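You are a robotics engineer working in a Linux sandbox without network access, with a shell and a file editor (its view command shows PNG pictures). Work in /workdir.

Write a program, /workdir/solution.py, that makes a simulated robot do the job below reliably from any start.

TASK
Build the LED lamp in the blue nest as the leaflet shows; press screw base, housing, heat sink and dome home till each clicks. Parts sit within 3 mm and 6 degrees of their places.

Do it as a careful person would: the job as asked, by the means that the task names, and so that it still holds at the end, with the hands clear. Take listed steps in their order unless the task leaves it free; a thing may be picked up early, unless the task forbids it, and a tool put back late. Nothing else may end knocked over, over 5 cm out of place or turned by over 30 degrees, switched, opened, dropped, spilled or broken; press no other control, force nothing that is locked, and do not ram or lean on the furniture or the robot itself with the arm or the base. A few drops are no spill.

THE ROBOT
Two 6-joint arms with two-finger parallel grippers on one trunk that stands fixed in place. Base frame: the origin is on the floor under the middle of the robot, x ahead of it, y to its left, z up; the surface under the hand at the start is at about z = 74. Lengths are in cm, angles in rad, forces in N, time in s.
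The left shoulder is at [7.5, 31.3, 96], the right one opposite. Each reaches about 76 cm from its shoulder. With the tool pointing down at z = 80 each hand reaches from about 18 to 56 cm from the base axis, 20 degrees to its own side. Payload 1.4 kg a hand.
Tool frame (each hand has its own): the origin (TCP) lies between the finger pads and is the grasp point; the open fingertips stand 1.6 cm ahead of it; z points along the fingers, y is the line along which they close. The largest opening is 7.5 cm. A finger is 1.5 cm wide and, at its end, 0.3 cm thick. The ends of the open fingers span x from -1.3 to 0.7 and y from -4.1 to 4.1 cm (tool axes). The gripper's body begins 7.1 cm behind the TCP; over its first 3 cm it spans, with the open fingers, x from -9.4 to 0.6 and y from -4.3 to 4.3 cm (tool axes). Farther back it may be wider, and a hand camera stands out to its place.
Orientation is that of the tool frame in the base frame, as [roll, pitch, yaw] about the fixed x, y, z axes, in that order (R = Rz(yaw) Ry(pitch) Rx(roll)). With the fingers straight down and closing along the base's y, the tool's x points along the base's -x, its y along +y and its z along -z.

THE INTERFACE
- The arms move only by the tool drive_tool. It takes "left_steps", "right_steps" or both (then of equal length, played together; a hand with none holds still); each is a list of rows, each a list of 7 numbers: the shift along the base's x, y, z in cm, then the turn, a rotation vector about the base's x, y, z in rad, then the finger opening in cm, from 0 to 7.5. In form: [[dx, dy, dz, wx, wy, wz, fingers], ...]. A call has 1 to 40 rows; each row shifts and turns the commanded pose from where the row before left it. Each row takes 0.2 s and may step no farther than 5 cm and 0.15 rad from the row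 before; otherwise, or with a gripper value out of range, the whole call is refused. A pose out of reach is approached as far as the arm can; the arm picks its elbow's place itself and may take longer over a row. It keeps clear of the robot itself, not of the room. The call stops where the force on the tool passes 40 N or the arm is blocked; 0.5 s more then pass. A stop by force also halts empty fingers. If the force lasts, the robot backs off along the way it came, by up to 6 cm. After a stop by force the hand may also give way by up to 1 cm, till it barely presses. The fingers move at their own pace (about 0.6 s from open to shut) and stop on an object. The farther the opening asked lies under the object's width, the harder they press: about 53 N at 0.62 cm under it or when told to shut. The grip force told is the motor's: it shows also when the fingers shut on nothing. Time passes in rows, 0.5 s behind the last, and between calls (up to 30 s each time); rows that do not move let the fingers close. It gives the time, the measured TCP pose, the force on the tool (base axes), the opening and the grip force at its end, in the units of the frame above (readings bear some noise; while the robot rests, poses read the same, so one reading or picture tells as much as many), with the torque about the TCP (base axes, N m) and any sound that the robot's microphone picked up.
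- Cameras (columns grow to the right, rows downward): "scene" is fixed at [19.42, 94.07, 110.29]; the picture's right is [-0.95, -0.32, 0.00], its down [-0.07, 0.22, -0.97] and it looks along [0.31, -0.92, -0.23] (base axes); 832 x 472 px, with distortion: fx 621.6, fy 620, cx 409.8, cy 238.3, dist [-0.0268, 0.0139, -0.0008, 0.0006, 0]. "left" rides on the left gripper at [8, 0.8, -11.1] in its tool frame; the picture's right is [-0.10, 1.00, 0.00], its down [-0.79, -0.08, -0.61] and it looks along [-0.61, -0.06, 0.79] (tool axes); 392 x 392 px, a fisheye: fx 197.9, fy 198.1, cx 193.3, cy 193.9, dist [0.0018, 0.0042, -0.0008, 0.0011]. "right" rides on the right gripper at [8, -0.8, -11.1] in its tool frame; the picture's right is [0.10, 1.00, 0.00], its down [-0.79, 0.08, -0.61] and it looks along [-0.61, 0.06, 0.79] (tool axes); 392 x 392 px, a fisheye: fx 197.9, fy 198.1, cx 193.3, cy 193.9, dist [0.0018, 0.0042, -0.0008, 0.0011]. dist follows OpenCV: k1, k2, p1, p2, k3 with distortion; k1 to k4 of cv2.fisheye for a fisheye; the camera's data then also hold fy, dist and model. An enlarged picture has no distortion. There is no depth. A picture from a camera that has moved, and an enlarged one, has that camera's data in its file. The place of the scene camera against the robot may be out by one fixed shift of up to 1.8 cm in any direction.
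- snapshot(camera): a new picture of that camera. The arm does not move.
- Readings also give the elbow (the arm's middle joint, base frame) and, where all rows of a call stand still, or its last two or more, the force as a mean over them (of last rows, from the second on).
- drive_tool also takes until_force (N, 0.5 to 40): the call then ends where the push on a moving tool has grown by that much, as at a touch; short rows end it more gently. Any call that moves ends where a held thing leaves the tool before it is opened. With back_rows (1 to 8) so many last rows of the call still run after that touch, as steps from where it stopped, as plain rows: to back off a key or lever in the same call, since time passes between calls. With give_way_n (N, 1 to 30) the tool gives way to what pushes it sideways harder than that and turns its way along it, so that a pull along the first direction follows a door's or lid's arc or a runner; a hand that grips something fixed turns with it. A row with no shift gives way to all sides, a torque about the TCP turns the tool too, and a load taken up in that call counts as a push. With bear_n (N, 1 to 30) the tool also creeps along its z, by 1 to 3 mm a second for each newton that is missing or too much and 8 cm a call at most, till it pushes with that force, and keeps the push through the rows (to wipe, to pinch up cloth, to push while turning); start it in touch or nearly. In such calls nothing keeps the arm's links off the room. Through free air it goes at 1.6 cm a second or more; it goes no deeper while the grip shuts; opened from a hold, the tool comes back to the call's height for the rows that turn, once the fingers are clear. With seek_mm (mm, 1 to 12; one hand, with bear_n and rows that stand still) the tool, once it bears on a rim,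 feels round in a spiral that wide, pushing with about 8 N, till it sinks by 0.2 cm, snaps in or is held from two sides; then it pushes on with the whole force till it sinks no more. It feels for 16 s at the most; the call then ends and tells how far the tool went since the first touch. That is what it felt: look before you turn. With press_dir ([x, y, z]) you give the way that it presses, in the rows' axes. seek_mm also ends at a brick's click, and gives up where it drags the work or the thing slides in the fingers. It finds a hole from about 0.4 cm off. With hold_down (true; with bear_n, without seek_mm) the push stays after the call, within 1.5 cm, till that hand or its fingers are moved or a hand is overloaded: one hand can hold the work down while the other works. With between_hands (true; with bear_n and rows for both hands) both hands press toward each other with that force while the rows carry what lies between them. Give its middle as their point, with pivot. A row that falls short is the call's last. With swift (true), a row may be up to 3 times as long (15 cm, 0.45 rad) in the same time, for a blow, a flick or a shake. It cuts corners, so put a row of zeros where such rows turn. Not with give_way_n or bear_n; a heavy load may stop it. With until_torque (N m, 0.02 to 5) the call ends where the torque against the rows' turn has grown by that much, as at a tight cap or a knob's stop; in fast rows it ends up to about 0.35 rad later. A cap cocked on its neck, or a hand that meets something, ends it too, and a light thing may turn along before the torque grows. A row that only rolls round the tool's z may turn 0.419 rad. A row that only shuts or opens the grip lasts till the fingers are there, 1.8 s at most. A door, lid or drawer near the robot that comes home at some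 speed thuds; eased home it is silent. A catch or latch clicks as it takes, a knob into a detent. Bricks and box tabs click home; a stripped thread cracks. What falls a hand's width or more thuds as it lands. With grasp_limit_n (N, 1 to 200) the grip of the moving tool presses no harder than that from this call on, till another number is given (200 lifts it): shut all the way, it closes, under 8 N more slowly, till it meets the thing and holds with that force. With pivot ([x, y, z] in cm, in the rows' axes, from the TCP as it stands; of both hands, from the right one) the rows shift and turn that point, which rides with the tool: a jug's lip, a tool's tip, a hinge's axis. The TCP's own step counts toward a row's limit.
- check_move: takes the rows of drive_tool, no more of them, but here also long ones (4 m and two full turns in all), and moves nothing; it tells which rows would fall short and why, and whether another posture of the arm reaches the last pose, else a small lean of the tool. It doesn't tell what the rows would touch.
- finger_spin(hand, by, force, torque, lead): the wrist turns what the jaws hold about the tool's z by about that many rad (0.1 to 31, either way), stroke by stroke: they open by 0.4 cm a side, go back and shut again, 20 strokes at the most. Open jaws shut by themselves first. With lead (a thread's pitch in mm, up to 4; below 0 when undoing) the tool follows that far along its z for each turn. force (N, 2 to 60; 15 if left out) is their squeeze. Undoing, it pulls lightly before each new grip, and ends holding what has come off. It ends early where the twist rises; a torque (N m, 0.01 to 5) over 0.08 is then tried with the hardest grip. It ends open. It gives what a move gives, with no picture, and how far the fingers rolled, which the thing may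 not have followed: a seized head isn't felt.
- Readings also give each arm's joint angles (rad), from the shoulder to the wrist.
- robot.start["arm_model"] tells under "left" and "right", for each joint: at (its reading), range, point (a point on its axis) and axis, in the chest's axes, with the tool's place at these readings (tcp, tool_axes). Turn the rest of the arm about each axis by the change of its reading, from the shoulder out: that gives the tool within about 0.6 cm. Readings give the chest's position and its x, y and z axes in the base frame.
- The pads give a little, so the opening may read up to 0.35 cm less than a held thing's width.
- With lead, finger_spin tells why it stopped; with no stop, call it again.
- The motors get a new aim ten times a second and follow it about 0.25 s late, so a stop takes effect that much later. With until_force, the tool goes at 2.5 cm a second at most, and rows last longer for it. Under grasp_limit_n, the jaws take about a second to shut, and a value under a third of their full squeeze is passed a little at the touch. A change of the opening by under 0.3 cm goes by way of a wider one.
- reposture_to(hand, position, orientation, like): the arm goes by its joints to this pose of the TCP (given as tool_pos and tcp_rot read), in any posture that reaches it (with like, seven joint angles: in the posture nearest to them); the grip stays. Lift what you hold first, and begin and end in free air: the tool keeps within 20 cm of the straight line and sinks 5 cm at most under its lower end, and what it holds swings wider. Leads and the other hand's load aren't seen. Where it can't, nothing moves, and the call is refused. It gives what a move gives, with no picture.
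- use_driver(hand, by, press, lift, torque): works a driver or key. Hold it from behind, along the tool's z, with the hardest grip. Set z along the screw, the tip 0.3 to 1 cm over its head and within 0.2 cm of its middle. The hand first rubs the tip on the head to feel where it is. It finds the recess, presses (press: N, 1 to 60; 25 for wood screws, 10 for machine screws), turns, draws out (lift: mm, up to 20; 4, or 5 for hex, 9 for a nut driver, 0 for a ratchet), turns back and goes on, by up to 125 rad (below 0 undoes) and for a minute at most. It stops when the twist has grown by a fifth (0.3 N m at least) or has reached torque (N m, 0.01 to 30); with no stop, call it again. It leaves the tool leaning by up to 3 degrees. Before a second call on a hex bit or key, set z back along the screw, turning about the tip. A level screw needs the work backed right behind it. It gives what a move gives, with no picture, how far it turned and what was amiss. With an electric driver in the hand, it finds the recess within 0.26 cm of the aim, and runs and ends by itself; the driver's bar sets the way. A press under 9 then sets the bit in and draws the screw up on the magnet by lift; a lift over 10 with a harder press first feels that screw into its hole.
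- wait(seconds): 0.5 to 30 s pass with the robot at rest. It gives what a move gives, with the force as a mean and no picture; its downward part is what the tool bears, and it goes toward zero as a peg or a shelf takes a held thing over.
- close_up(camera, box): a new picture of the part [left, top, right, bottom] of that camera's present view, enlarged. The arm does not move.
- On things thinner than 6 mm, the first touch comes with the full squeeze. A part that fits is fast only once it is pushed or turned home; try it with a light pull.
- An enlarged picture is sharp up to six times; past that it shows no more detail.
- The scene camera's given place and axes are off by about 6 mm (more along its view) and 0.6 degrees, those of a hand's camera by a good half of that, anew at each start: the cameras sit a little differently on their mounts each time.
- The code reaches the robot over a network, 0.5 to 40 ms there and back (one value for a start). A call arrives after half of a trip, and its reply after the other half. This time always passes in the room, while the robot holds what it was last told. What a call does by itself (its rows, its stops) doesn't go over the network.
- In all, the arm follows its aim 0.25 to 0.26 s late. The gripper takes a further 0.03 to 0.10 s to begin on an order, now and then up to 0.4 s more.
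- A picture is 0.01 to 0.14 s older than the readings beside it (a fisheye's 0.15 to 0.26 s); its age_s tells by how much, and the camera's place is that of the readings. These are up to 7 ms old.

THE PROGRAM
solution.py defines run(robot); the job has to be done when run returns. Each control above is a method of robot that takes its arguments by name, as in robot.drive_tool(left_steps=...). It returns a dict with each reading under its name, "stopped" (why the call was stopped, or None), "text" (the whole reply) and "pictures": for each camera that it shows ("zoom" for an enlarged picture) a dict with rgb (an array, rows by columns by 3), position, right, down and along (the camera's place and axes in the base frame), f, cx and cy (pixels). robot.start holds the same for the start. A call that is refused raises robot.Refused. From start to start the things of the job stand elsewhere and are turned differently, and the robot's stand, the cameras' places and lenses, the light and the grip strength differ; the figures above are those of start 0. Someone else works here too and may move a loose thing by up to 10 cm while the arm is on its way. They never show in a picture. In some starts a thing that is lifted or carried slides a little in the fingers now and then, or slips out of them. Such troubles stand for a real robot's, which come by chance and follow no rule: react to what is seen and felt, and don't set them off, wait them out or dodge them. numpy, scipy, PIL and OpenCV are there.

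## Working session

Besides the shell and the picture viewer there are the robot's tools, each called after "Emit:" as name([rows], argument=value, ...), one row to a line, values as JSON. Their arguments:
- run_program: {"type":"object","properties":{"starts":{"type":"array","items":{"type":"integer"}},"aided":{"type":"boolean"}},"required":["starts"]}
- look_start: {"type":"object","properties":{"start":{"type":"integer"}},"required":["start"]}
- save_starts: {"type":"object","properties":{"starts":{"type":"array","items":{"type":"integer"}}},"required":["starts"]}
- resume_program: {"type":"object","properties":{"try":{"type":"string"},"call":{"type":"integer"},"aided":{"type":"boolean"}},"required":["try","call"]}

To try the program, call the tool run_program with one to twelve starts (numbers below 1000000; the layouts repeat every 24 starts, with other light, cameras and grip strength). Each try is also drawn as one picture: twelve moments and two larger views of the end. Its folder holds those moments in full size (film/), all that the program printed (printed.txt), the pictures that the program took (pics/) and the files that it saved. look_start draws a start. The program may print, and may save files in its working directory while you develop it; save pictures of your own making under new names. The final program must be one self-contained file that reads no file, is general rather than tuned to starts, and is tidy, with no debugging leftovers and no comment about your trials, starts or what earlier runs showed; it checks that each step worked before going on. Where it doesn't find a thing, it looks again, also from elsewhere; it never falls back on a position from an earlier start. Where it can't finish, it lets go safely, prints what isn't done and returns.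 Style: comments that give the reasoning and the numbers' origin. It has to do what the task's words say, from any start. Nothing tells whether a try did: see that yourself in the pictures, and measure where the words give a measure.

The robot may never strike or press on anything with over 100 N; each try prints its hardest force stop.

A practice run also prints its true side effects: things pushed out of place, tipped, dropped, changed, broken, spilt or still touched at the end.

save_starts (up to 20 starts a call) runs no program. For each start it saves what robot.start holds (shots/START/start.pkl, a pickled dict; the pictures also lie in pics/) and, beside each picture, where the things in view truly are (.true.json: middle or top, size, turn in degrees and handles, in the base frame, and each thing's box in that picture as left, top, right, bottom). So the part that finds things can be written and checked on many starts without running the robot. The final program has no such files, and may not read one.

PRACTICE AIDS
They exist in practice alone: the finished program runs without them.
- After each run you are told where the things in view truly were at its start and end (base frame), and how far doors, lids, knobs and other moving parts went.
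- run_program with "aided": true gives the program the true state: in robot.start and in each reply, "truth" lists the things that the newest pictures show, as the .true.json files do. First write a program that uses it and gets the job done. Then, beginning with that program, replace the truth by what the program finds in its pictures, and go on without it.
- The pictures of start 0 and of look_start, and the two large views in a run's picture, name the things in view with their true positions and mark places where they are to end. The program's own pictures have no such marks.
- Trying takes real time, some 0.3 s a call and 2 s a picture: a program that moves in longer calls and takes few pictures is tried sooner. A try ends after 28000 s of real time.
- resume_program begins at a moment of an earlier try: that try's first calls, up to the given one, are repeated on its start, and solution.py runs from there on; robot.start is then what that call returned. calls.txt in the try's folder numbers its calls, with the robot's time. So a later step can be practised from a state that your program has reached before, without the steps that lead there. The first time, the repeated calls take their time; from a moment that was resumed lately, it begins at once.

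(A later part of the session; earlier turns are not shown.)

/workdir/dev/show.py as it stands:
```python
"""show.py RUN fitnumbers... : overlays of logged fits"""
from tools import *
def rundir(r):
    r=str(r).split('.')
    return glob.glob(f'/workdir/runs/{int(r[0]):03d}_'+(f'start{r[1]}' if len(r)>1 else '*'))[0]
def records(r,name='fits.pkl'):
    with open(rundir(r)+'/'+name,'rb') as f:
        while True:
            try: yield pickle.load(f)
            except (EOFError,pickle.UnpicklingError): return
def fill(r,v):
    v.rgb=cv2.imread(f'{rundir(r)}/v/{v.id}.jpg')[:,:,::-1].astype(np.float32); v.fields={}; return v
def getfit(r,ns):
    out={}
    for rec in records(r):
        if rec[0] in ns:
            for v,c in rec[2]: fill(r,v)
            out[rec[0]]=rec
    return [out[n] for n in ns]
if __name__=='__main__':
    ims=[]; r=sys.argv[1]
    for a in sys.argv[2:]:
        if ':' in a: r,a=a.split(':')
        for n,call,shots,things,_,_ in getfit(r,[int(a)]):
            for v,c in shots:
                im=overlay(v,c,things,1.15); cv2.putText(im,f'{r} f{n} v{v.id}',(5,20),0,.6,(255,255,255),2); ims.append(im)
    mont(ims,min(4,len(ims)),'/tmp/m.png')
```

```bash
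cd /workdir/dev; cat last.sh seg.sh; grep -n "board" ../runs/023_start31/log.txt | head -3; grep -B14 -A2 "TROUBLE" ../runs/023_start31/log.txt | cut -c1-250; for s in 32 35; do grep -B7 "TROUBLE the driver board" ../runs/023_start$s/log.txt | cut -c1-250; done
```

```text
#!/bin/bash
# last.sh run start n : the n log lines before the first trouble
f=/workdir/runs/$(printf %03d $1)_start$2/log.txt
echo "== start $2"; awk '/Traceback/{exit} {print} /TROUBLE/{exit}' $f | tail -${3:-4} | sed -E 's/ [0-9]+s\]/]/; s/\[ /[/g; s/ +/ /g; s/,//g; s/\.0\b//g' | cut -c1-${4:-230}
#!/bin/bash
# seg.sh run start from-pattern n [width]
f=/workdir/runs/$(printf %03d $1)_start$2/log.txt
echo "== start $2"; grep -m1 -A$4 -E "$3" $f | sed -E 's/ [0-9]+s\]/]/; s/\[ /[/g; s/ +/ /g; s/,//g; s/\.0\b//g; s/([^0-9])0\./\1./g' | cut -c1-${5:-200}
9:[13 8s] identify [55.25 24.25] 0.82 diode board [56.38 23.88 75.97] TRUE [56.4, 24.3] z75.8 tilt0 yaw-118.0 f34 scrba:0.21/74.3 lamho:0.00/73.8 drisl:0.00/74.4 heasi:0.00/73.7 diobo:0.82/76.0 difdo:0.00/74.2
105:[208 189s] PLAN driver board left yaw 62 tilt 27 endyaw -90
113:[226 209s] ROUND driver board [0.08 0.06 0.00]
[248 234s] meas [ 0.02 -0.06] h4.75 rot [-0.5, 0.2, -0.5] lead [ 0.15  0.17 -0.26] F [-3.0, -0.0, 0.0] held [ 2.57 -0.01  5.64] o0.05 L0.2 f147 0.84 0.82 0.85 0.93 TRUE [45.9, -0.1] z83.6 tilt1 yaw90.0
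[251 236s] meas [0.04 0.07] h4.52 rot [-0.4, 0.1, -0.4] lead [ 0.13  0.11 -0.34] F [-3.0, -1.0, -0.0] held [ 2.56 -0.01  5.64] o0.05 L0.1 f148 0.86 0.83 0.86 0.90 TRUE [46.0, 0.0] z83.4 tilt1 yaw90.0
[254 238s] meas [0.05 0.03] h4.53 rot [-0.5, 0.2, -0.9] lead [ 0.10 -0.19  0.15] F [1.0, 1.0, 0.0] held [ 2.56 -0.00  5.60] o0.05 L0.1 f149 0.85 0.86 0.83 0.90 TRUE [46.0, 0.0] z83.4 tilt1 yaw90.0
[257 240s] meas [-0.14 -0.16] h4.23 rot [0.3, 0.0, -0.3] lead [ 0.16 -0.10 -0.41] F [-3.0, -0.0, 0.0] held [ 2.59 -0.00  5.62] o0.05 L0.1 f150 0.85 0.88 0.87 0.91 TRUE [45.8, -0.1] z83.0 tilt0 yaw90.0
[260 241s] meas [-0.01 -0.11] h3.95 rot [0.7, -0.0, -0.0] lead [ 0.07  0.10 -0.18] F [9.0, 1.0, 0.0] held [ 2.56 -0.00  5.63] o0.05 L0.2 f151 0.87 0.96 0.84 0.91 TRUE [45.9, -0.1] z82.8 tilt0 yaw91.0
[263 243s] meas [-0.10 -0.07] h3.02 rot [1.7, -0.1, -0.1] lead [0.24 0.12 0.41] F [-8.0, -1.0, -2.0] held [ 2.57 -0.03  5.59] o0.05 L0.5 f152 0.87 0.83 0.82 0.88 TRUE [45.8, 0.0] z81.9 tilt0 yaw91.0
[266 245s] meas [-0.06 -0.06] h2.45 rot [-0.4, 0.1, 0.0] lead [ 0.23 -0.17  0.30] F [11.0, 1.0, 1.0] held [ 2.58 -0.03  5.61] o0.05 L0.3 f153 0.86 0.92 0.87 0.90 TRUE [45.9, -0.1] z81.3 tilt1 yaw90.0
[269 247s] meas [-0.06  0.07] h2.03 rot [-0.8, -0.5, 0.1] lead [ 0.22  0.12 -0.24] F [-2.0, -0.0, -0.0] held [ 2.60 -0.02  5.60] o0.05 L0.1 f154 0.86 0.80 0.87 0.89 TRUE [45.9, 0.0] z80.8 tilt1 yaw91.0
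[272 249s] meas [-0.00  0.09] h1.44 rot [-0.5, -0.5, 0.3] lead [ 0.14  0.07 -0.28] F [2.0, 0.0, 1.0] held [ 2.60 -0.00  5.57] o0.05 L0.1 f155 0.89 0.84 0.88 0.89 TRUE [46.1, 0.0] z80.3 tilt0 yaw91.0
[275 250s] meas [-0.02 -0.00] h0.85 rot [0.4, -0.7, 0.8] lead [ 0.08  0.09 -0.35] F [7.0, 1.0, 1.0] held [2.64 0.01 5.56] o0.05 L0.2 f156 0.84 0.85 0.92 0.91 TRUE [46.0, -0.1] z79.7 tilt1 yaw91.0
[278 252s] meas [-0.03  0.03] h0.18 rot [0.3, -0.2, -0.5] lead [0.21 0.22 0.26] F [11.0, 1.0, -1.0] held [ 2.64 -0.01  5.54] o0.05 L0.2 f157 0.93 0.92 0.88 0.91 TRUE [46.0, 0.0] z79.0 tilt1 yaw90.0
[281 254s] meas [-0.04 -0.04] h-0.08 rot [0.0, -0.2, -0.7] lead [ 0.30 -0.07  0.36] F [-6.0, -0.0, 0.0] held [ 2.64 -0.01  5.54] o0.05 L0.2 f158 0.89 0.88 0.85 0.91 TRUE [45.9, 0.0] z78.8 tilt1 yaw90.0
[281 254s] RELEASE driver board
[286 280s] sight_nest left True [ 0.09  0.05 -0.16] [ 1.55  1.03 -0.03] f159 0.84
[288 280s] TROUBLE the driver board is not to be seen in the hand
[288 280s] Traceback (most recent call last):
  File "/workdir/dev/debug.py", line 88, in run
[263 244s] meas [-0.02 -0.19] h3.07 rot [-1.0, 0.2, 0.0] lead [ 0.18  0.14 -0.54] F [0.0, 0.0, 0.0] held [2.41 0.07 5.81] o0.09 L0.5 f180 0.85 0.10 0.57 0.79 TRUE [45.8, 4.7] z81.9 tilt1 yaw-90.0
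[266 245s] meas [-0.10 -0.07] h1.88 rot [-1.2, 0.8, 0.4] lead [0.24 0.17 0.02] F [5.0, 1.0, 0.0] held [2.47 0.07 5.78] o0.09 L0.3 f181 0.81 0.35 0.43 0.76 TRUE [45.8, 4.9] z80.7 tilt1 yaw-90.0
[269 247s] meas [-0.10 -0.05] h1.25 rot [-0.4, 0.3, 0.1] lead [0.24 0.19 0.07] F [2.0, 1.0, -1.0] held [2.47 0.04 5.75] o0.09 L0.2 f182 0.88 0.75 0.64 0.86 TRUE [45.9, 4.9] z80.1 tilt0 yaw-90.0
[272 249s] meas [-0.07  0.09] h0.71 rot [-0.2, 0.7, 0.2] lead [ 0.20  0.11 -0.52] F [-1.0, -1.0, 0.0] held [2.50 0.02 5.75] o0.09 L0.1 f183 0.85 0.86 0.72 0.89 TRUE [46.0, 5.0] z79.5 tilt1 yaw-90.0
[275 251s] meas [0.06 0.04] h-0.07 rot [0.2, 0.5, 0.1] lead [ 0.10 -0.07 -0.46] F [-0.0, 1.0, 0.0] held [2.50 0.02 5.75] o0.09 L0.1 f184 0.79 0.84 0.76 0.88 TRUE [46.1, 4.9] z78.8 tilt1 yaw-90.0
[275 251s] RELEASE driver board
[280 277s] sight_nest left True [-0.18 -0.05 -0.39] [ 1.38  3.75 -0.18] f185 0.81
[282 277s] TROUBLE the driver board is not to be seen in the hand
[250 232s] meas [-0.04  0.00] h2.72 rot [-0.2, 0.4, 0.1] lead [0.08 0.10 0.10] F [-1.0, 1.0, 0.0] held [ 2.38 -0.00  5.50] o0.06 L0.5 f147 0.84 0.81 0.84 0.82 TRUE [46.0, -5.0] z81.6 tilt0 yaw-89.0
[253 234s] meas [0.01 0.01] h1.96 rot [-0.2, 0.7, 0.3] lead [0.04 0.12 0.22] F [3.0, 0.0, 0.0] held [ 2.42 -0.01  5.47] o0.06 L0.4 f148 0.90 0.81 0.85 0.84 TRUE [46.0, -5.1] z80.8 tilt0 yaw-89.0
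[256 236s] meas [-0.06  0.09] h1.28 rot [0.0, 0.6, 0.9] lead [0.04 0.16 0.22] F [4.0, 0.0, -1.0] held [ 2.43 -0.01  5.44] o0.06 L0.3 f149 0.86 0.67 0.90 0.91 TRUE [46.0, -5.0] z80.1 tilt1 yaw-89.0
[259 238s] meas [ 0.03 -0.03] h0.67 rot [0.1, 0.1, 0.2] lead [-0.07  0.09 -0.36] F [6.0, 1.0, 2.0] held [ 2.45 -0.02  5.41] o0.06 L0.2 f150 0.79 0.54 0.83 0.86 TRUE [46.0, -5.1] z79.5 tilt1 yaw-90.0
[262 240s] meas [-0.03  0.03] h-0.02 rot [0.2, 0.1, 0.3] lead [-0.06  0.14 -0.38] F [8.0, 1.0, 2.0] held [ 2.45 -0.02  5.41] o0.06 L0.2 f151 0.60 0.78 0.84 0.88 TRUE [46.0, -5.0] z78.8 tilt2 yaw-90.0
[262 240s] RELEASE driver board
[267 265s] sight_nest left True [-1.06 -0.56 -0.28] [ 3.33  1.68 -0.20] f152 0.84
[269 265s] TROUBLE the driver board is not to be seen in the hand
```

```bash
cd /workdir/dev; cat atcall.py; python3 atcall.py 023.31:280 023.31:288
```

```text
"""atcall.py run.start:call ... : overlays of the last fit made at or before that call"""
from show import *
ims=[]
for a in sys.argv[1:]:
    if ':' in a: r,a=a.split(':')
    rec=[x for x in records(r) if x[1]<=int(a)][-1]
    for v,c in rec[2]:
        im=overlay(fill(r,v),c,rec[3],1.15); cv2.putText(im,f'{r} c{rec[1]} f{rec[0]} v{v.id}',(5,20),0,.6,(255,0,255),2); ims.append(im)
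mont(ims,min(4,len(ims)),'/tmp/m.png')
```

```bash
cd /workdir/runs; sed -n '279,292p' 023_start31/calls.txt | cut -c1-400; echo; grep -A1 "RELEASE driver board" 023_start{26,29,30,33,34}/log.txt | cut -c1-120; n=$(grep "RELEASE driver board" 023_start26/log.txt | sed 's/\[//; s/ .*//'); sed -n "$((n-1)),$((n+7))p" 023_start26/calls.txt | cut -c1-400
```

```text
279 253.8 s drive_tool
280 254.1 s close_up
281 254.1 s close_up
282 255.1 s drive_tool
283 261.7 s drive_tool
284 263.3 s drive_tool
285 280.1 s drive_tool
286 280.3 s close_up
287 280.5 s close_up
288 280.5 s close_up
289 280.9 s snapshot
290 281.0 s snapshot
291 281.0 s snapshot
292 284.5 s wait

023_start26/log.txt:[274 246s] RELEASE driver board
023_start26/log.txt-[279 253s] sight_nest left True [ 1.03  0.48 -0.19] [ 0.88 -0.68  0.25] f139 0.87
--
023_start29/log.txt:[269 247s] RELEASE driver board
023_start29/log.txt-[274 253s] sight_nest left True [0.50 0.35 0.33] [-0.44 -3.74 -0.10] f144 0.82
--
023_start30/log.txt:[287 261s] RELEASE driver board
023_start30/log.txt-[292 268s] sight_nest left True [ 0.00 -0.25 -0.16] [ 2.54  0.80 -0.30] f154 0.86
--
023_start33/log.txt:[284 255s] RELEASE driver board
023_start33/log.txt-[289 262s] sight_nest right True [ 0.19 -1.35 -0.29] [-1.21  4.19 -3.42] f148 0.90
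--
023_start34/log.txt:[298 271s] RELEASE driver board
023_start34/log.txt-[303 278s] sight_nest left True [-0.19 -0.10 -0.23] [ 0.93  1.85 -0.34] f148 0.86
273 245.9 s close_up
274 246.0 s close_up
275 247.0 s drive_tool
276 249.0 s drive_tool
277 250.6 s drive_tool
278 252.6 s drive_tool
279 252.8 s close_up
280 253.0 s close_up
281 253.0 s close_up
```

View /tmp/m.png

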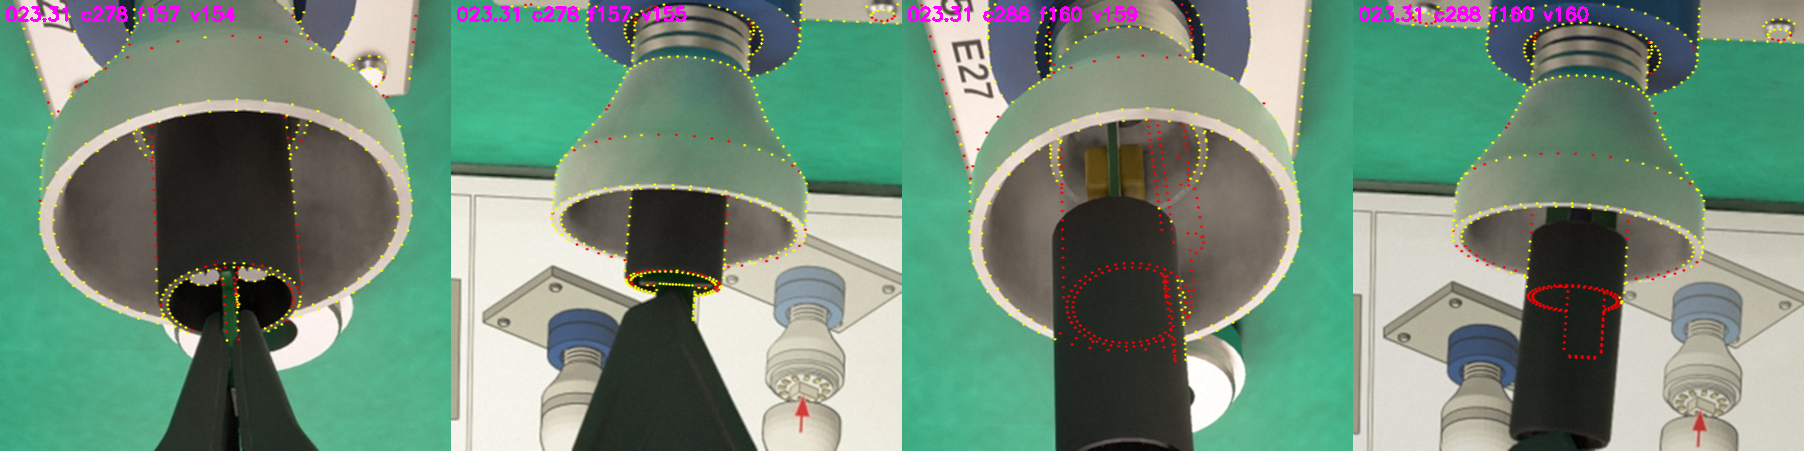

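```bash
cd /workdir/dev; ./seg.sh 23 28 "PICKED lamp housing" 22 210; ./last.sh 23 28 32 210
```

```text
== start 28
[100] PICKED lamp housing 5.27 35.7
[105] sight_nest right True [-.64 -2.27 -.67] [-2.65 1.73 -4.00] f72 .91
[106] sight_nest left True [-.19 -.82 -.68] [-2.14 4.13 -1.18] f73 .83
[108] meas [-.06 -.44] h3.24 rot [.2 .3 0] lead [.16 .10 -.29] F [-0 -0 1] held [1.51 -.01 4.12] o5.27 L.1 f74 .82 .87 .88 TRUE [50.8 9.6] z81 tilt1 yaw93
[110] sight_nest left True [-.19 -.87 -.67] [-2.15 4.07 -1.24] f75 .85
[112] meas [-.01 .05] h2.87 rot [-.1 .3 -0] lead [.15 .20 -.24] F [-2 0 1] held [1.51 -.01 4.12] o5.27 L.1 f76 .83 .90 .90 TRUE [51 10] z80.6 tilt0 yaw94
[115] meas [.03 .04] h1.62 rot [.1 .2 0] lead [.04 -.01 -.42] F [0 -0 0] held [1.51 -.01 4.11] o5.27 L.1 f77 .83 .91 .86 TRUE [51 10] z79.4 tilt0 yaw94
[118] meas [-.01 .02] h1.17 rot [.1 .3 0] lead [.09 .01 -.50] F [0 -0 0] held [1.53 -.00 4.09] o5.27 L0 f78 .87 .90 .88 TRUE [51 10] z78.9 tilt0 yaw94
[121] meas [-.01 .01] h.83 rot [0 .3 0] lead [.13 -.02 -.38] F [-0 0 1] held [1.52 -.01 4.12] o5.27 L.1 f79 .89 .90 .88 TRUE [51 10] z78.6 tilt0 yaw94
[124] meas [.10 .01] h.62 rot [.2 .2 0] lead [-.01 .03 -.53] F [1 -0 1] held [1.52 .00 4.10] o5.27 L.1 f80 .91 .91 .90 TRUE [51.1 10] z78.4 tilt0 yaw94
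[127] meas [-.03 .01] h.24 rot [-.1 .3 -0] lead [.00 -.02 -.53] F [-0 -1 0] held [1.52 -.00 4.11] o5.27 L.1 f81 .87 .89 .81 TRUE [51 10] z78 tilt1 yaw94
[130] meas [.07 .00] h.08 rot [.4 .3 0] lead [-.07 .04 -.91] F [-1 1 3] held [1.51 -.00 4.11] o5.27 L.4 f82 .89 .87 .94 TRUE [51.1 10] z77.9 tilt0 yaw94
[131] REPLY drive_tool None ['heard: snap pop'] ['heard']
[133] meas [.13 -.00] h-.00 rot [-.2 .5 -0] lead [-.04 .35 -1.04] F [6 -1 2] held [1.51 .00 4.12] o5.27 L.3 f83 .89 .91 .72 TRUE [51.1 10] z77.8 tilt0 yaw94
[133] RELEASE lamp housing
[138] sight_nest left True [-.10 -.71 -.72] [-2.18 4.20 -1.02] f84 .85
[140] meas [.09 .01] h.01 rot [.1 .3 0] lead [.39 .07 .55] F [-0 1 -1] held [2.35 -.11 6.92] o7.37 L.2 f85 .90 .87 .58 TRUE [51.1 10] z77.8 tilt0 yaw94
[140] INSPECT lamp housing True off[.03 .09 .01] rot[.06 .30 .00] [.00 .09 3.81] lean[.06 -.01] yaw97.2 TRUE [51.1 10] z77.8 tilt0 yaw94
[140] PLAN driver sleeve right yaw 26 tilt 33 endyaw 41
[146] sight drisl:.77/73.9 True [51.87 -7.26 73.93] lean[.11 .22] yaw-0 tool [50.82 -7.61 85.15] TRUE [52.2 -5.6] z74 tilt0 yaw-127 f86
[147] sight drisl:.90/74 True [51.83 -7.27 73.97] lean[-.14 .16] yaw-0 tool [50.82 -7.61 85.15] TRUE [52.2 -5.6] z74 tilt0 yaw-127 f87
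[147] ribs v81 yaw 76 ev .08 rival .05 elev 39 TRUE [52.2 -5.6] z74 tilt0 yaw-127
[150] sight drisl:.90/73.8 True [51.66 -7.23 73.77] lean[-.06 .46] yaw-0 tool [51.75 -7.63 85.34] TRUE [52.2 -5.6] z74 tilt0 yaw-127 f88
== start 28
[151] ribs v83 yaw 52 ev 0.15 rival 0.09 elev 41 TRUE [52.2 -5.6] z74 tilt0 yaw-127
[154] sight drisl:0.83/73.7 True [51.77 -7.02 73.66] lean[-0.17 -0.06] yaw-0 tool [51.23 -7.22 85.14] TRUE [52.2 -5.6] z74 tilt0 yaw-127 f90
[155] sight drisl:0.91/73.7 True [51.72 -7.00 73.71] lean[-0.28 -0.17] yaw-0 tool [51.23 -7.22 85.14] TRUE [52.2 -5.6] z74 tilt0 yaw-127 f91
[155] ribs v85 yaw 46 ev 0.27 rival 0.08 elev 41 TRUE [52.2 -5.6] z74 tilt0 yaw-127
[155] PLAN driver sleeve right yaw 17 tilt 33 endyaw 53
[158] sight drisl:0.79/73.9 True [51.74 -7.23 73.89] lean[0.07 0.04] yaw50 tool [51.36 -7.13 82.61] TRUE [52.2 -5.6] z74 tilt0 yaw-127 f92
[161] sight drisl:0.73/74 True [51.77 -7.23 73.95] lean[-0.03 0.13] yaw50 tool [51.44 -7.55 80.73] TRUE [52.2 -5.6] z74 tilt0 yaw-127 f93
[163] sight drisl:0.81/73.9 True [51.56 -6.99 73.87] lean[0.05 0.14] yaw50 tool [51.09 -7.34 78.95] TRUE [52.2 -5.6] z74 tilt0 yaw-127 f94
[165] sight drisl:0.84/73.9 True [51.72 -7.21 73.89] lean[0.01 0.17] yaw50 tool [51.24 -7.42 78.65] TRUE [52.2 -5.6] z74 tilt0 yaw-127 f95
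[165] ROUND driver sleeve [0.03 -0.06 -0.09]
[168] sight drisl:0.85/74 True [51.73 -7.24 74.02] lean[-0.07 0.62] yaw50 tool [51.18 -7.38 78.50] TRUE [52.3 -5.5] z74 tilt1 yaw-127 f96
[171] sight drisl:0.80/73.9 True [51.83 -7.20 73.91] lean[0.08 0.23] yaw50 tool [51.32 -7.31 78.68] TRUE [52.3 -5.5] z74 tilt0 yaw-127 f97
[171] ROUND driver sleeve [-0.01 0.04 -0.08]
[174] sight drisl:0.89/73.9 True [51.72 -7.22 73.91] lean[-0.21 0.81] yaw50 tool [51.21 -7.34 78.66] TRUE [52.3 -5.5] z74 tilt1 yaw-127 f98
[174] TOOK driver sleeve [0.00 0.04 -0.11] 1.97
[175] PICKED driver sleeve 1.97 24.4
[180] sight_nest left True [0.12 -0.09 -0.49] [-2.41 4.09 -1.13] f99 0.94
[181] sight_nest right True [0.17 -2.83 -0.88] [-3.35 2.43 -3.85] f100 0.80
[183] meas [0.59 -0.70] h5.44 rot [2.2 2.8 -0.1] lead [-0.22 0.22 -0.38] F [0 -0 1] held [2.07 -0.01 4.33] o1.91 L0.6 f101 0.73 0.84 0.87 TRUE [51.9 9.8] z84.1 tilt5 yaw-77
[185] sight_nest right False [0.14 -2.81 -0.98] [-3.29 2.19 -3.85] f102 0.53
[187] meas [-0.10 -0.12] h4.37 rot [0.2 1.3 0.1] lead [-0.07 0.50 -0.37] F [3 -1 -0] held [1.97 0.01 4.47] o1.91 L0.4 f103 0.68 0.17 0.41 TRUE [50.5 9.2] z82.7 tilt1 yaw-77
[190] meas [-0.37 0.10] h1.98 rot [0 -0.3 0.1] lead [0.14 0.39 -0.10] F [-8 0 -1] held [1.92 0.02 4.53] o1.91 L0.7 f104 0.66 0.87 0.87 TRUE [50.6 9.6] z80.9 tilt0 yaw-77
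[193] meas [-0.00 -0.17] h2.16 rot [0.6 -0.2 -0.2] lead [0.14 0.13 -0.43] F [-1 0 -0] held [1.90 0.02 4.56] o1.91 L0.6 f105 0.65 0.44 0.52 TRUE [50.6 9.5] z81.1 tilt1 yaw-77
[196] meas [0.52 0.07] h2.75 rot [1.2 -0.3 0] lead [0.03 0.49 -0.84] F [2 0 -1] held [1.95 0.02 4.54] o1.91 L0.7 f106 0.55 0.62 0.68 TRUE [51 9.9] z81.8 tilt2 yaw-77
[199] meas [-0.53 -0.02] h1.08 rot [-0.5 0.4 0.1] lead [0.40 0.16 0.57] F [9 -0 -0] held [2.03 0.01 4.49] o1.91 L0.5 f107 0.87 0.71 0.55 TRUE [50.5 9.6] z79.9 tilt2 yaw-78
[202] meas [-0.12 0.22] h1.01 rot [0.2 0.8 0.3] lead [0.35 0.60 -0.28] F [-2 -1 1] held [1.80 0.04 4.76] o1.91 L0.9 f108 0.61 0.81 0.72 TRUE [50.5 9.6] z79.9 tilt2 yaw-78
[205] meas [-0.14 0.21] h1.04 rot [0.1 0.7 0.4] lead [0.33 0.15 -0.56] F [0 -1 1] held [1.78 0.04 4.75] o1.91 L1.6 f109 0.62 0.92 0.80 TRUE [50.5 9.6] z79.9 tilt2 yaw-78
[208] meas [-0.49 0.10] h1.22 rot [-0.4 -0 0.3] lead [0.74 0.22 -0.59] F [-0 -1 -1] held [2.02 0.00 4.45] o1.91 L2 f110 0.88 0.93 0.84 TRUE [50.5 9.6] z79.9 tilt2 yaw-78
[211] meas [-1.76 -0.23] h-1.03 rot [-1.6 -0.5 -0.3] lead [2.03 -0.11 1.50] F [-2 -0 -1] held [1.91 0.02 4.62] o1.91 L0.6 f111 0.61 0.59 0.43 TRUE [50.8 9.7] z80 tilt2 yaw-78
[211] RELEASE driver sleeve
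[216] sight_nest right False [-0.55 -3.22 -1.10] [-3.37 1.87 -3.79] f112 0.38
[218] TROUBLE the driver sleeve is not to be seen in the hand
```

```bash
cd /workdir/dev; python3 atcall.py 023.28:183 187 193 202; sed -n '180,200p' ../runs/023_start28/calls.txt | tr '\n' ';'
```

```text
180 178.8 s close_up;181 178.9 s close_up;182 179.1 s close_up;183 179.1 s close_up;184 180.7 s drive_tool;185 181.0 s close_up;186 181.2 s close_up;187 181.2 s close_up;188 183.8 s drive_tool;189 184.1 s close_up;190 184.2 s close_up;191 185.5 s drive_tool;192 185.8 s close_up;193 185.9 s close_up;194 187.3 s drive_tool;195 187.6 s close_up;196 187.6 s close_up;197 189.2 s drive_tool;198 189.5 s close_up;199 189.5 s close_up;200 191.4 s drive_tool;
```

View /tmp/m.png

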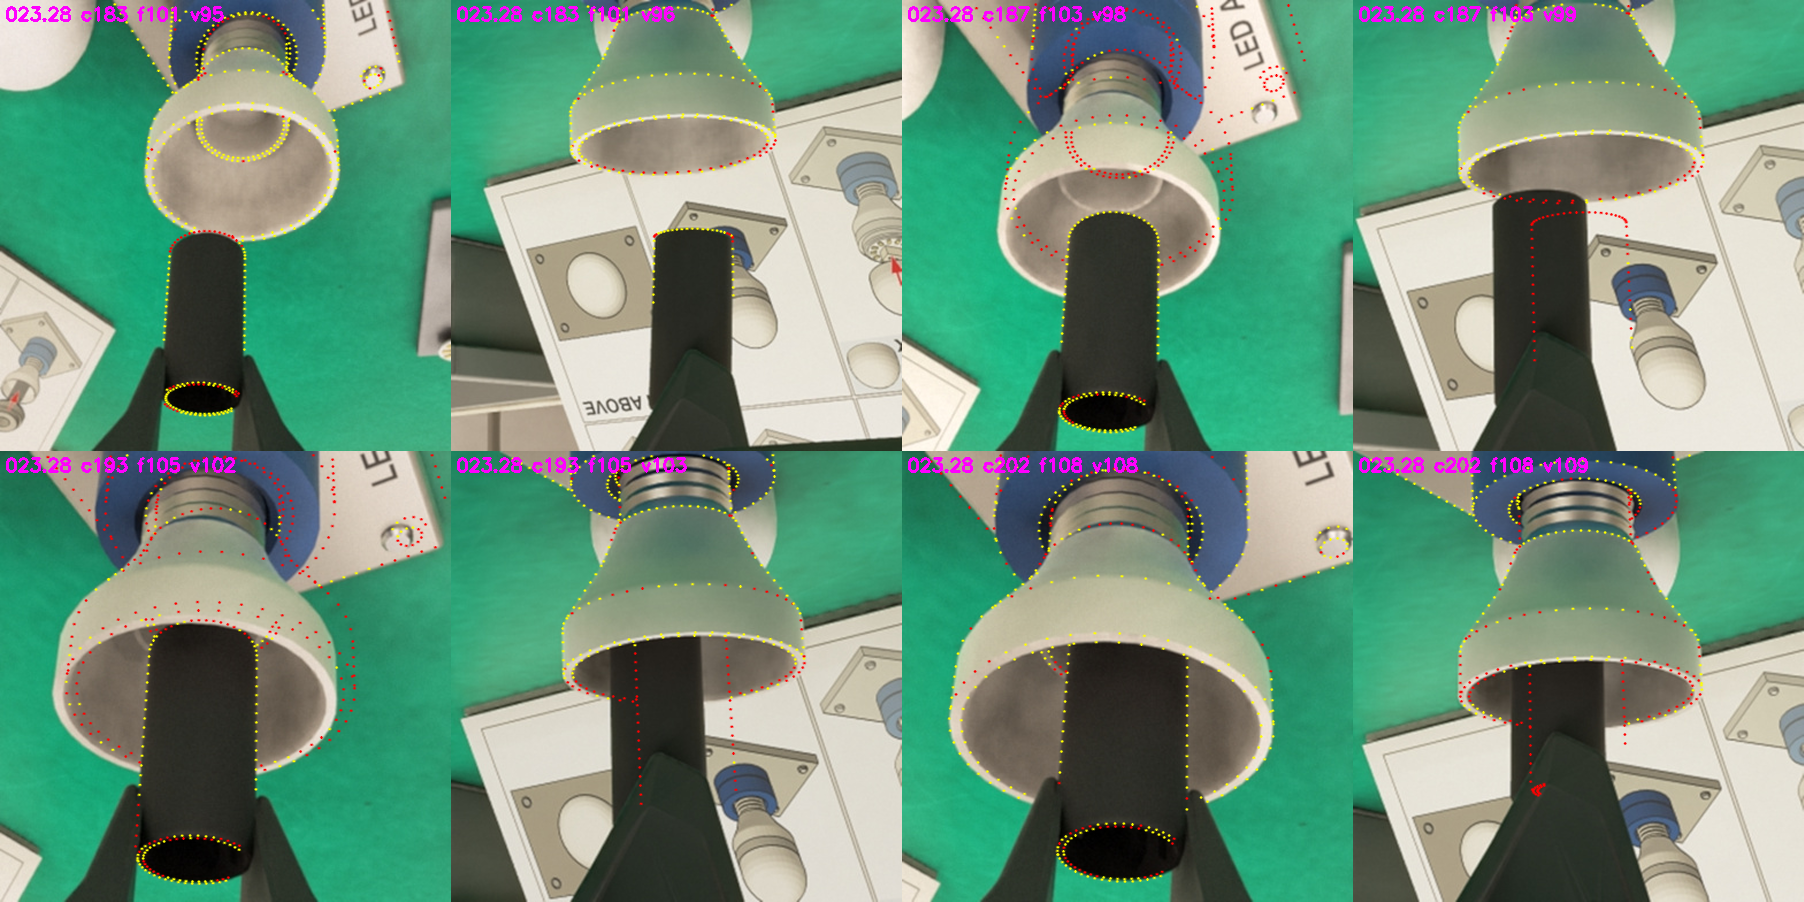

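```bash
cd /workdir/dev; cat src/1_vision.py
```

```text
# ---------------------------------------------------------------- poses (4 x 4, cm)

UP = np.array([0.0, 0.0, 1.0])


def turn(vector):
    return cv2.Rodrigues(np.array(vector, float))[0]


def turn_vector(matrix):
    return Rotation.from_matrix(matrix).as_rotvec()


def pose(place=(0, 0, 0), axes=None):
    T = np.eye(4)
    T[:3, 3] = place
    if axes is not None:
        T[:3, :3] = axes
    return T


def apply(T, points):
    return np.asarray(points, float) @ T[:3, :3].T + T[:3, 3]


def unit(v):
    v = np.asarray(v, float)
    return v / np.maximum(np.linalg.norm(v, axis=-1, keepdims=True), 1e-12)


def spun(angle):
    return pose(axes=turn(angle * UP))


def raised(T, height):
    return pose(height * UP) @ T


def heading(T):
    return np.arctan2(T[1, 0], T[0, 0])


def lean(T):
    return np.arccos(np.clip(T[2, 2], -1, 1))


def wrapped(angle, period=2 * np.pi):
    return (angle + period / 2) % period - period / 2


def ring(radius, height, count=16):
    a = np.arange(count) * 2 * np.pi / count
    return np.c_[radius * np.cos(a), radius * np.sin(a), np.full(count, float(height))]


def difference(A, B):
    """Shift and rotation vector, in the outer frame, that lead from pose B to pose A."""
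    return np.r_[A[:3, 3] - B[:3, 3], turn_vector(A[:3, :3] @ B[:3, :3].T)]


def moved(T, step):
    return pose(T[:3, 3] + step[:3], turn(step[3:]) @ T[:3, :3])


# ---------------------------------------------------------------- solids


class Lathe:
    """A solid of revolution. Profile rows are (radius, height, whether an edge shows there)."""

    def __init__(self, profile, at=(0, 0, 0), outline=True, count=48):
        self.profile = np.array(profile, float)
        self.at = np.array(at, float)
        self.outline = outline
        self.count = count
        self.per_side = np.ceil(np.abs(np.diff(self.profile[:, 1])) / 0.2 - 0.3).astype(int)

    def edges(self, eye):
        """Points and tangents of its sharp rims and of its outline as seen from eye."""
        eye = eye - self.at
        points = [ring(r, z, self.count) for r, z, sharp in self.profile if sharp]
        tangents = [np.cross(UP, ring(1, 0, self.count))] * len(points)
        if self.outline and self.per_side.sum():
            k = np.repeat(np.arange(len(self.per_side)), self.per_side)
            s = np.concatenate([(np.arange(n) + 0.5) / n for n in self.per_side if n])
            dr, dz = (self.profile[k + 1] - self.profile[k])[:, :2].T
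            r, z = self.profile[k, 0] + s * dr, self.profile[k, 1] + s * dz
            # The outline lies where the surface normal is square to the line of sight.
            cosine = (r + dr / dz * (eye[2] - z)) / max(np.hypot(eye[0], eye[1]), 1e-6)
            half = np.where(np.abs(cosine) < 0.95, np.arccos(np.clip(cosine, -1, 1)), np.nan)
            for b in np.arctan2(eye[1], eye[0]) + np.array([half, -half]):
                points.append(np.c_[r * np.cos(b), r * np.sin(b), z])
                tangents.append(unit(np.c_[dr * np.cos(b), dr * np.sin(b), dz]))
        if not points:
            return np.zeros((0, 3)), np.zeros((0, 3))
        return np.vstack(points) + self.at, np.vstack(tangents)

    def depth(self, eye, rays):
        """Distance along each unit ray to the first hit, or infinity."""
        o = eye - self.at
        result = np.full(len(rays), np.inf)
        size = np.hypot(self.profile[:, 0], self.profile[:, 1]).max()
        near = o @ o - (rays @ o) ** 2 < size ** 2
        d = rays[near]
        r0, z0 = self.profile[:-1, 0, None], self.profile[:-1, 1, None]
        dr, dz = np.diff(self.profile[:, 0])[:, None], np.diff(self.profile[:, 1])[:, None]
        dz = np.where(np.abs(dz) < 1e-3, 1e-3, dz)
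        # Each profile segment is a cone: dz * radius = u + v * distance.
        u, v = r0 * dz + dr * (o[2] - z0), dr * d[:, 2]
        a = dz ** 2 * (d[:, 0] ** 2 + d[:, 1] ** 2) - v ** 2
        b = dz ** 2 * (d[:, :2] @ o[:2]) - u * v
        c = dz ** 2 * (o[:2] @ o[:2]) - u ** 2
        with np.errstate(invalid="ignore", divide="ignore"):
            root = np.sqrt(b * b - a * c)
            t = np.array([(-b - root) / a, (-b + root) / a])
            s = (o[2] + t * d[:, 2] - z0) / dz
            result[near] = np.where((s >= 0) & (s <= 1) & (t > 0), t, np.inf).min(axis=(0, 1))
        return result


class Block:
    """A box between two corners. With show=False it only hides what lies behind it."""

    def __init__(self, low, high, show=True, spacing=0.15):
        self.low, self.high = np.array(low, float), np.array(high, float)
        self.counts = (((self.high - self.low) / spacing).astype(int) * show).tolist()

    def edges(self, eye):
        points, tangents = [np.zeros((0, 3))], [np.zeros((0, 3))]
        for axis, n in enumerate(self.counts):
            for corner in ((0, 0), (0, 1), (1, 0), (1, 1)) if n > 1 else ():
                share = np.tile(np.insert(np.array(corner, float), axis, 0), (n, 1))
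                share[:, axis] = (np.arange(n) + 1) / (n + 1)
                points.append(self.low + share * (self.high - self.low))
                tangents.append(np.tile(np.eye(3)[axis], (n, 1)))
        return np.vstack(points), np.vstack(tangents)

    def depth(self, eye, rays):
        with np.errstate(invalid="ignore", divide="ignore"):
            a, b = (self.low - eye) / rays, (self.high - eye) / rays
            enter, leave = np.minimum(a, b).max(axis=1), np.maximum(a, b).min(axis=1)
            return np.where((enter < leave) & (enter > 0), enter, np.inf)


class Slab(Block):
    """A plate with rounded edges: only its outline is sharp in a picture."""

    def __init__(self, low, high, radius):
        super().__init__(np.array(low) + 0.4 * radius, np.array(high) - 0.4 * radius)
        self.core = Block(np.array(low) + radius, np.array(high) - radius, spacing=0.35)
        self.radius = radius

    def edges(self, eye):
        points, tangents = self.core.edges(eye)
        outward = np.sign(points - (self.low + self.high) / 2) * (1 - tangents)
        normal = unit(np.cross(tangents, points - eye))
        normal *= np.sign(np.sum(normal * outward, axis=1))[:, None]
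        points = points + self.radius * normal
        points[(normal * outward < -1e-9).any(axis=1)] = np.nan
        return points, tangents


class Hull:
    """A convex solid that only hides what lies behind it."""

    def __init__(self, corners):
        self.faces = np.unique(ConvexHull(corners).equations.round(6), axis=0)

    def hit(self, eye, rays):
        """Distance along each ray to the solid, and the number of the face that it meets."""
        slope = rays @ self.faces[:, :3].T
        far = -(self.faces[:, :3] @ eye + self.faces[:, 3]) / np.where(slope == 0, 1e-12, slope)
        enter = np.where(slope < 0, far, -np.inf)
        leave = np.where(slope < 0, np.inf, far).min(axis=1)
        first = enter.max(axis=1)
        return np.where((first < leave) & (first > 0), first, np.inf), enter.argmax(axis=1)

    def depth(self, eye, rays):
        return self.hit(eye, rays)[0]


class Wire:
    """A chain of straight edges that hides nothing."""

    def __init__(self, corners):
        corners = np.array(corners, float)
        sides = np.diff(corners, axis=0)
        share = np.linspace(0.15, 0.85, 12)[:, None, None]
        self.points = (corners[:-1] + share * sides).reshape(-1, 3)
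        self.tangents = np.tile(unit(sides), (len(share), 1))

    def edges(self, eye):
        return self.points, self.tangents

    def depth(self, eye, rays):
        return np.full(len(rays), np.inf)


# ---------------------------------------------------------------- pictures and fitting


class Node:
    """A pose to be fitted: a camera, or a thing made of solids.

    shift (cm) and tilt (rad) say how far it may lie from the first guess, as one
    number or one for each axis; with no shift the pose is taken as known.
    """

    def __init__(self, T, solids=(), shift=0.0, tilt=0.0, show=True):
        self.T, self.guess = T.copy(), T.copy()
        self.solids, self.show = solids, show
        self.spread = np.r_[np.ones(3) * shift, np.ones(3) * tilt] + 1e-6
        self.free = np.any(shift)
        self.seen = self.matched = 0
        self.error = self.spread

    @property
    def quality(self):
        """The share of its visible edge points that the pictures bear out."""
        return self.matched / max(self.seen, 20)

    def edges(self, eye):
        points, tangents = zip(*(solid.edges(apply(inverse(self.T), eye)) for solid in self.solids))
        return apply(self.T, np.vstack(points)), np.vstack(tangents) @ self.T[:3, :3].T

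    def depth(self, eye, rays):
        eye, rays = apply(inverse(self.T), eye), rays @ self.T[:3, :3]
        return np.min([solid.depth(eye, rays) for solid in self.solids], axis=0)


class View:
    """One picture with its lens, and the camera's pose as the robot reads it."""

    def __init__(self, picture):
        self.rgb = np.asarray(picture["rgb"], np.float32)
        self.size = np.array(self.rgb.shape[1::-1])
        self.focal = np.array([picture["f"], picture.get("fy", picture["f"])], float)
        self.middle = np.array([picture["cx"], picture["cy"]], float)
        self.fisheye = picture["dist"] if picture.get("model") == "fisheye" else None
        axes = np.array([picture["right"], picture["down"], picture["along"]], float).T
        self.read = pose(picture["position"], Rotation.from_matrix(axes).as_matrix())

    def _bend(self, angle):
        return 1 + sum(k * angle ** (2 * i + 2) for i, k in enumerate(self.fisheye))

    def pixels(self, points):
        """Where points, given in the camera's frame, lie in the picture."""
        if self.fisheye is None:
            flat = points[..., :2] / np.maximum(points[..., 2:], 1e-3)
        else:
            r = np.maximum(np.linalg.norm(points[..., :2], axis=-1, keepdims=True), 1e-9)
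            angle = np.arctan2(r, points[..., 2:])
            flat = points[..., :2] / r * angle * self._bend(angle)
        return flat * self.focal + self.middle

    def rays(self, pixels):
        flat = (np.asarray(pixels, float) - self.middle) / self.focal
        if self.fisheye is None:
            return unit(np.concatenate([flat, np.ones_like(flat[..., :1])], axis=-1))
        r = angle = np.maximum(np.linalg.norm(flat, axis=-1, keepdims=True), 1e-9)
        for _ in range(3):
            angle = r / self._bend(angle)
        return np.concatenate([flat / r * np.sin(angle), np.cos(angle)], axis=-1)

    def holds(self, pixels, margin=3):
        inside = ((pixels > margin) & (pixels < self.size - 1 - margin)).all(axis=-1)
        if self.fisheye is not None:  # the lit disc ends 1.07 rad off the axis
            inside &= np.linalg.norm((pixels - self.middle) / self.focal, axis=-1) < 1.04
        return inside

    def colours(self, pixels, image=None):
        grid = np.asarray(pixels, np.float32)
        flat = grid.reshape(len(grid), -1, 2)
        image = self.rgb if image is None else image
        values = cv2.remap(image, flat, None, cv2.INTER_LINEAR, borderMode=cv2.BORDER_REPLICATE)
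        return values.reshape(grid.shape[:-1] + image.shape[2:])


def visible_edges(view, camera, thing, things):
    """The thing's edge points in sight: index, place, pixel and the edge's normal there."""
    eye, back = camera[:3, 3], inverse(camera)
    points, tangents = thing.edges(eye)
    index = np.flatnonzero(view.holds(view.pixels(apply(back, points))))
    for other in things:
        sight = points[index] - eye
        far = np.linalg.norm(sight, axis=1)
        index = index[other.depth(eye, sight / far[:, None]) > far - 0.04]
    points, tangents = points[index], tangents[index]
    pixels = view.pixels(apply(back, points))
    along = unit(view.pixels(apply(back, points + 0.01 * tangents)) - pixels)
    return index, points, pixels, np.c_[-along[:, 1], along[:, 0]]


def find_steps(view, pixels, normals, reach):
    """Colour steps across each edge point: their offsets (px) and how clear they are (0 to 1)."""
    offsets = np.arange(-reach - 3.0, reach + 4)
    along = np.c_[normals[:, 1], -normals[:, 0]]
    # Averaging along the edge takes the grain out without blurring the step.
    sideways = np.linspace(-3, 3, 5) if view.fisheye is None else np.linspace(-1, 1, 3)
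    grid = (pixels[:, None, None] + offsets[None, :, None, None] * normals[:, None, None]
            + sideways[None, None, :, None] * along[:, None, None])
    line = view.colours(grid).mean(axis=2)
    slope = 0.7 * (line[:, 3:-1] - line[:, 1:-3]) + 0.3 * (line[:, 4:] - line[:, :-4])
    slope = np.linalg.norm(slope, axis=2)
    before, at, after = slope[:, :-2], slope[:, 1:-1], slope[:, 2:]
    peak = (at > before) & (at >= after)
    place = offsets[3:-3] + np.where(
        peak, 0.5 * (after - before) / np.maximum(2 * at - before - after, 1e-6), 0)
    clear = np.maximum(at - 6, 0)  # grain alone gives steps of up to about 6 grey levels
    return place, np.where(peak, clear / (clear + 15), 0)


def match_edges(view, pixels, normals, width):
    """For each edge point, the offset of the likeliest step within about width px, and its weight."""
    place, clear = find_steps(view, pixels, normals, int(2.5 * width + 1))
    score = clear * np.exp(-0.5 * (place / width) ** 2)
    best = score.argmax(axis=1)
    rows = np.arange(len(best))
    score, total = score[rows, best], score.sum(axis=1)
    return place[rows, best], score * score / (total + 0.05), clear[rows, best]


def fit(shots, things, start=0.3):
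    """Move the free cameras and things until their edges lie on the pictures' edges.

    shots are (view, camera) pairs. Edges are first sought about start cm from where
    they are expected, then in an ever narrower band, down to 0.2 mm or about a pixel.
    """
    cameras = list({id(camera): camera for _, camera in shots}.values())
    free = [node for node in cameras + list(things) if node.free]
    slot = {id(node): slice(6 * i, 6 * i + 6) for i, node in enumerate(free)}
    prior = np.concatenate([node.spread for node in free]) ** -2
    bands = np.geomspace(start, 0.02, int(np.log(start / 0.02) / np.log(1.45)) + 2)
    for band in (start, *bands, 0.02):
        normal_matrix = np.diag(prior)
        pull = prior * np.concatenate([difference(node.guess, node.T) for node in free])
        for node in cameras + list(things):
            node.seen = node.matched = 0
        for view, camera in shots:
            back = inverse(camera.T)
            for thing in things:
                if not thing.show or not (thing.free or camera.free):
                    continue
                _, points, pixels, normals = visible_edges(view, camera.T, thing, things)
                if len(points) < 3:
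                    continue
                # Pixels that an edge moves along its normal for each cm along x, y and z.
                nudged = view.pixels(apply(back, points[:, None] + 0.01 * np.eye(3)))
                gain = np.einsum("nij,nj->ni", nudged - pixels[:, None], normals) / 0.01
                scale = np.median(np.linalg.norm(gain, axis=1))
                width = max(band * scale, 1.2 if view.fisheye is None else 0.8)
                offset, weight, clear = match_edges(view, pixels, normals, width)
                rows = np.zeros((len(points), len(prior)))
                for node, sign in ((thing, 1), (camera, -1)):
                    node.seen += len(points)
                    node.matched += int(np.sum((np.abs(offset) < max(width, 0.035 * scale)) & (clear > 0.15)))
                    if node.free:
                        lever = points - node.T[:3, 3]
                        rows[:, slot[id(node)]] = sign * np.c_[gain, np.cross(lever, gain)]
                weight = 0.15 * weight / width ** 2  # neighbouring points share their errors
                normal_matrix += rows.T @ (rows * weight[:, None])
                pull += rows.T @ (weight * offset)
        covariance = np.linalg.inv(normal_matrix)
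        step = covariance @ pull
        for node in free:
            node.T = moved(node.T, step[slot[id(node)]])
            node.error = np.sqrt(np.diag(covariance))[slot[id(node)]]


def edge_field(view, shrink):
    """How clearly an edge runs through each pixel of the shrunk picture, as a vector at twice
    the edge normal's angle, so that light-to-dark and dark-to-light count alike."""
    small = cv2.resize(view.rgb, None, fx=1 / shrink, fy=1 / shrink, interpolation=cv2.INTER_AREA)
    gx, gy = (cv2.Sobel(small, cv2.CV_32F, *order, ksize=3) / 4 for order in ((1, 0), (0, 1)))
    field = np.dstack([(gx * gx - gy * gy).sum(axis=2), 2 * (gx * gy).sum(axis=2)])
    strength = np.maximum(np.sqrt(np.linalg.norm(field, axis=2, keepdims=True)) - 6, 0)
    return cv2.GaussianBlur((unit(field) * strength / (strength + 30)).astype(np.float32), (0, 0), 1.0)


def search(view, camera, guesses, others=(), reach=2.0, grain=0.12):
    """Slide each guessed thing up to reach cm across the picture, in steps of grain cm.

    Gives the best match as (score from 0 to 1, pose).
    """
    eye, back = camera[:3, 3], inverse(camera)
    middle = guesses[0].T[:3, 3]
    scale = view.focal[0] / np.linalg.norm(middle - eye)
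    shrink = max(1.0, grain * scale)
    n = int(reach * scale / shrink) + 1
    field = np.pad(edge_field(view, shrink), ((n, n + 1), (n, n + 1), (0, 0)))
    best = (0.0, guesses[0].T)
    for thing in guesses:
        _, points, pixels, normals = visible_edges(view, camera, thing, [thing, *others])
        if len(points) < 10:
            continue
        doubled = np.c_[normals[:, 0] ** 2 - normals[:, 1] ** 2, 2 * normals[:, 0] * normals[:, 1]]
        cells = np.round((pixels + 0.5) / shrink - 0.5).astype(int)
        score = sum(field[v:v + 2 * n + 1, u:u + 2 * n + 1] @ d
                    for (u, v), d in zip(cells, doubled.astype(np.float32))) / len(points)
        row, column = np.unravel_index(score.argmax(), score.shape)
        if score[row, column] > best[0]:
            centre = apply(back, points.mean(axis=0))
            ray = view.rays(view.pixels(centre) + shrink * np.array([column - n, row - n]))
            shift = camera[:3, :3] @ (ray * np.linalg.norm(centre) - centre)
            best = (float(score[row, column]), pose(shift) @ thing.T)
    return best
```

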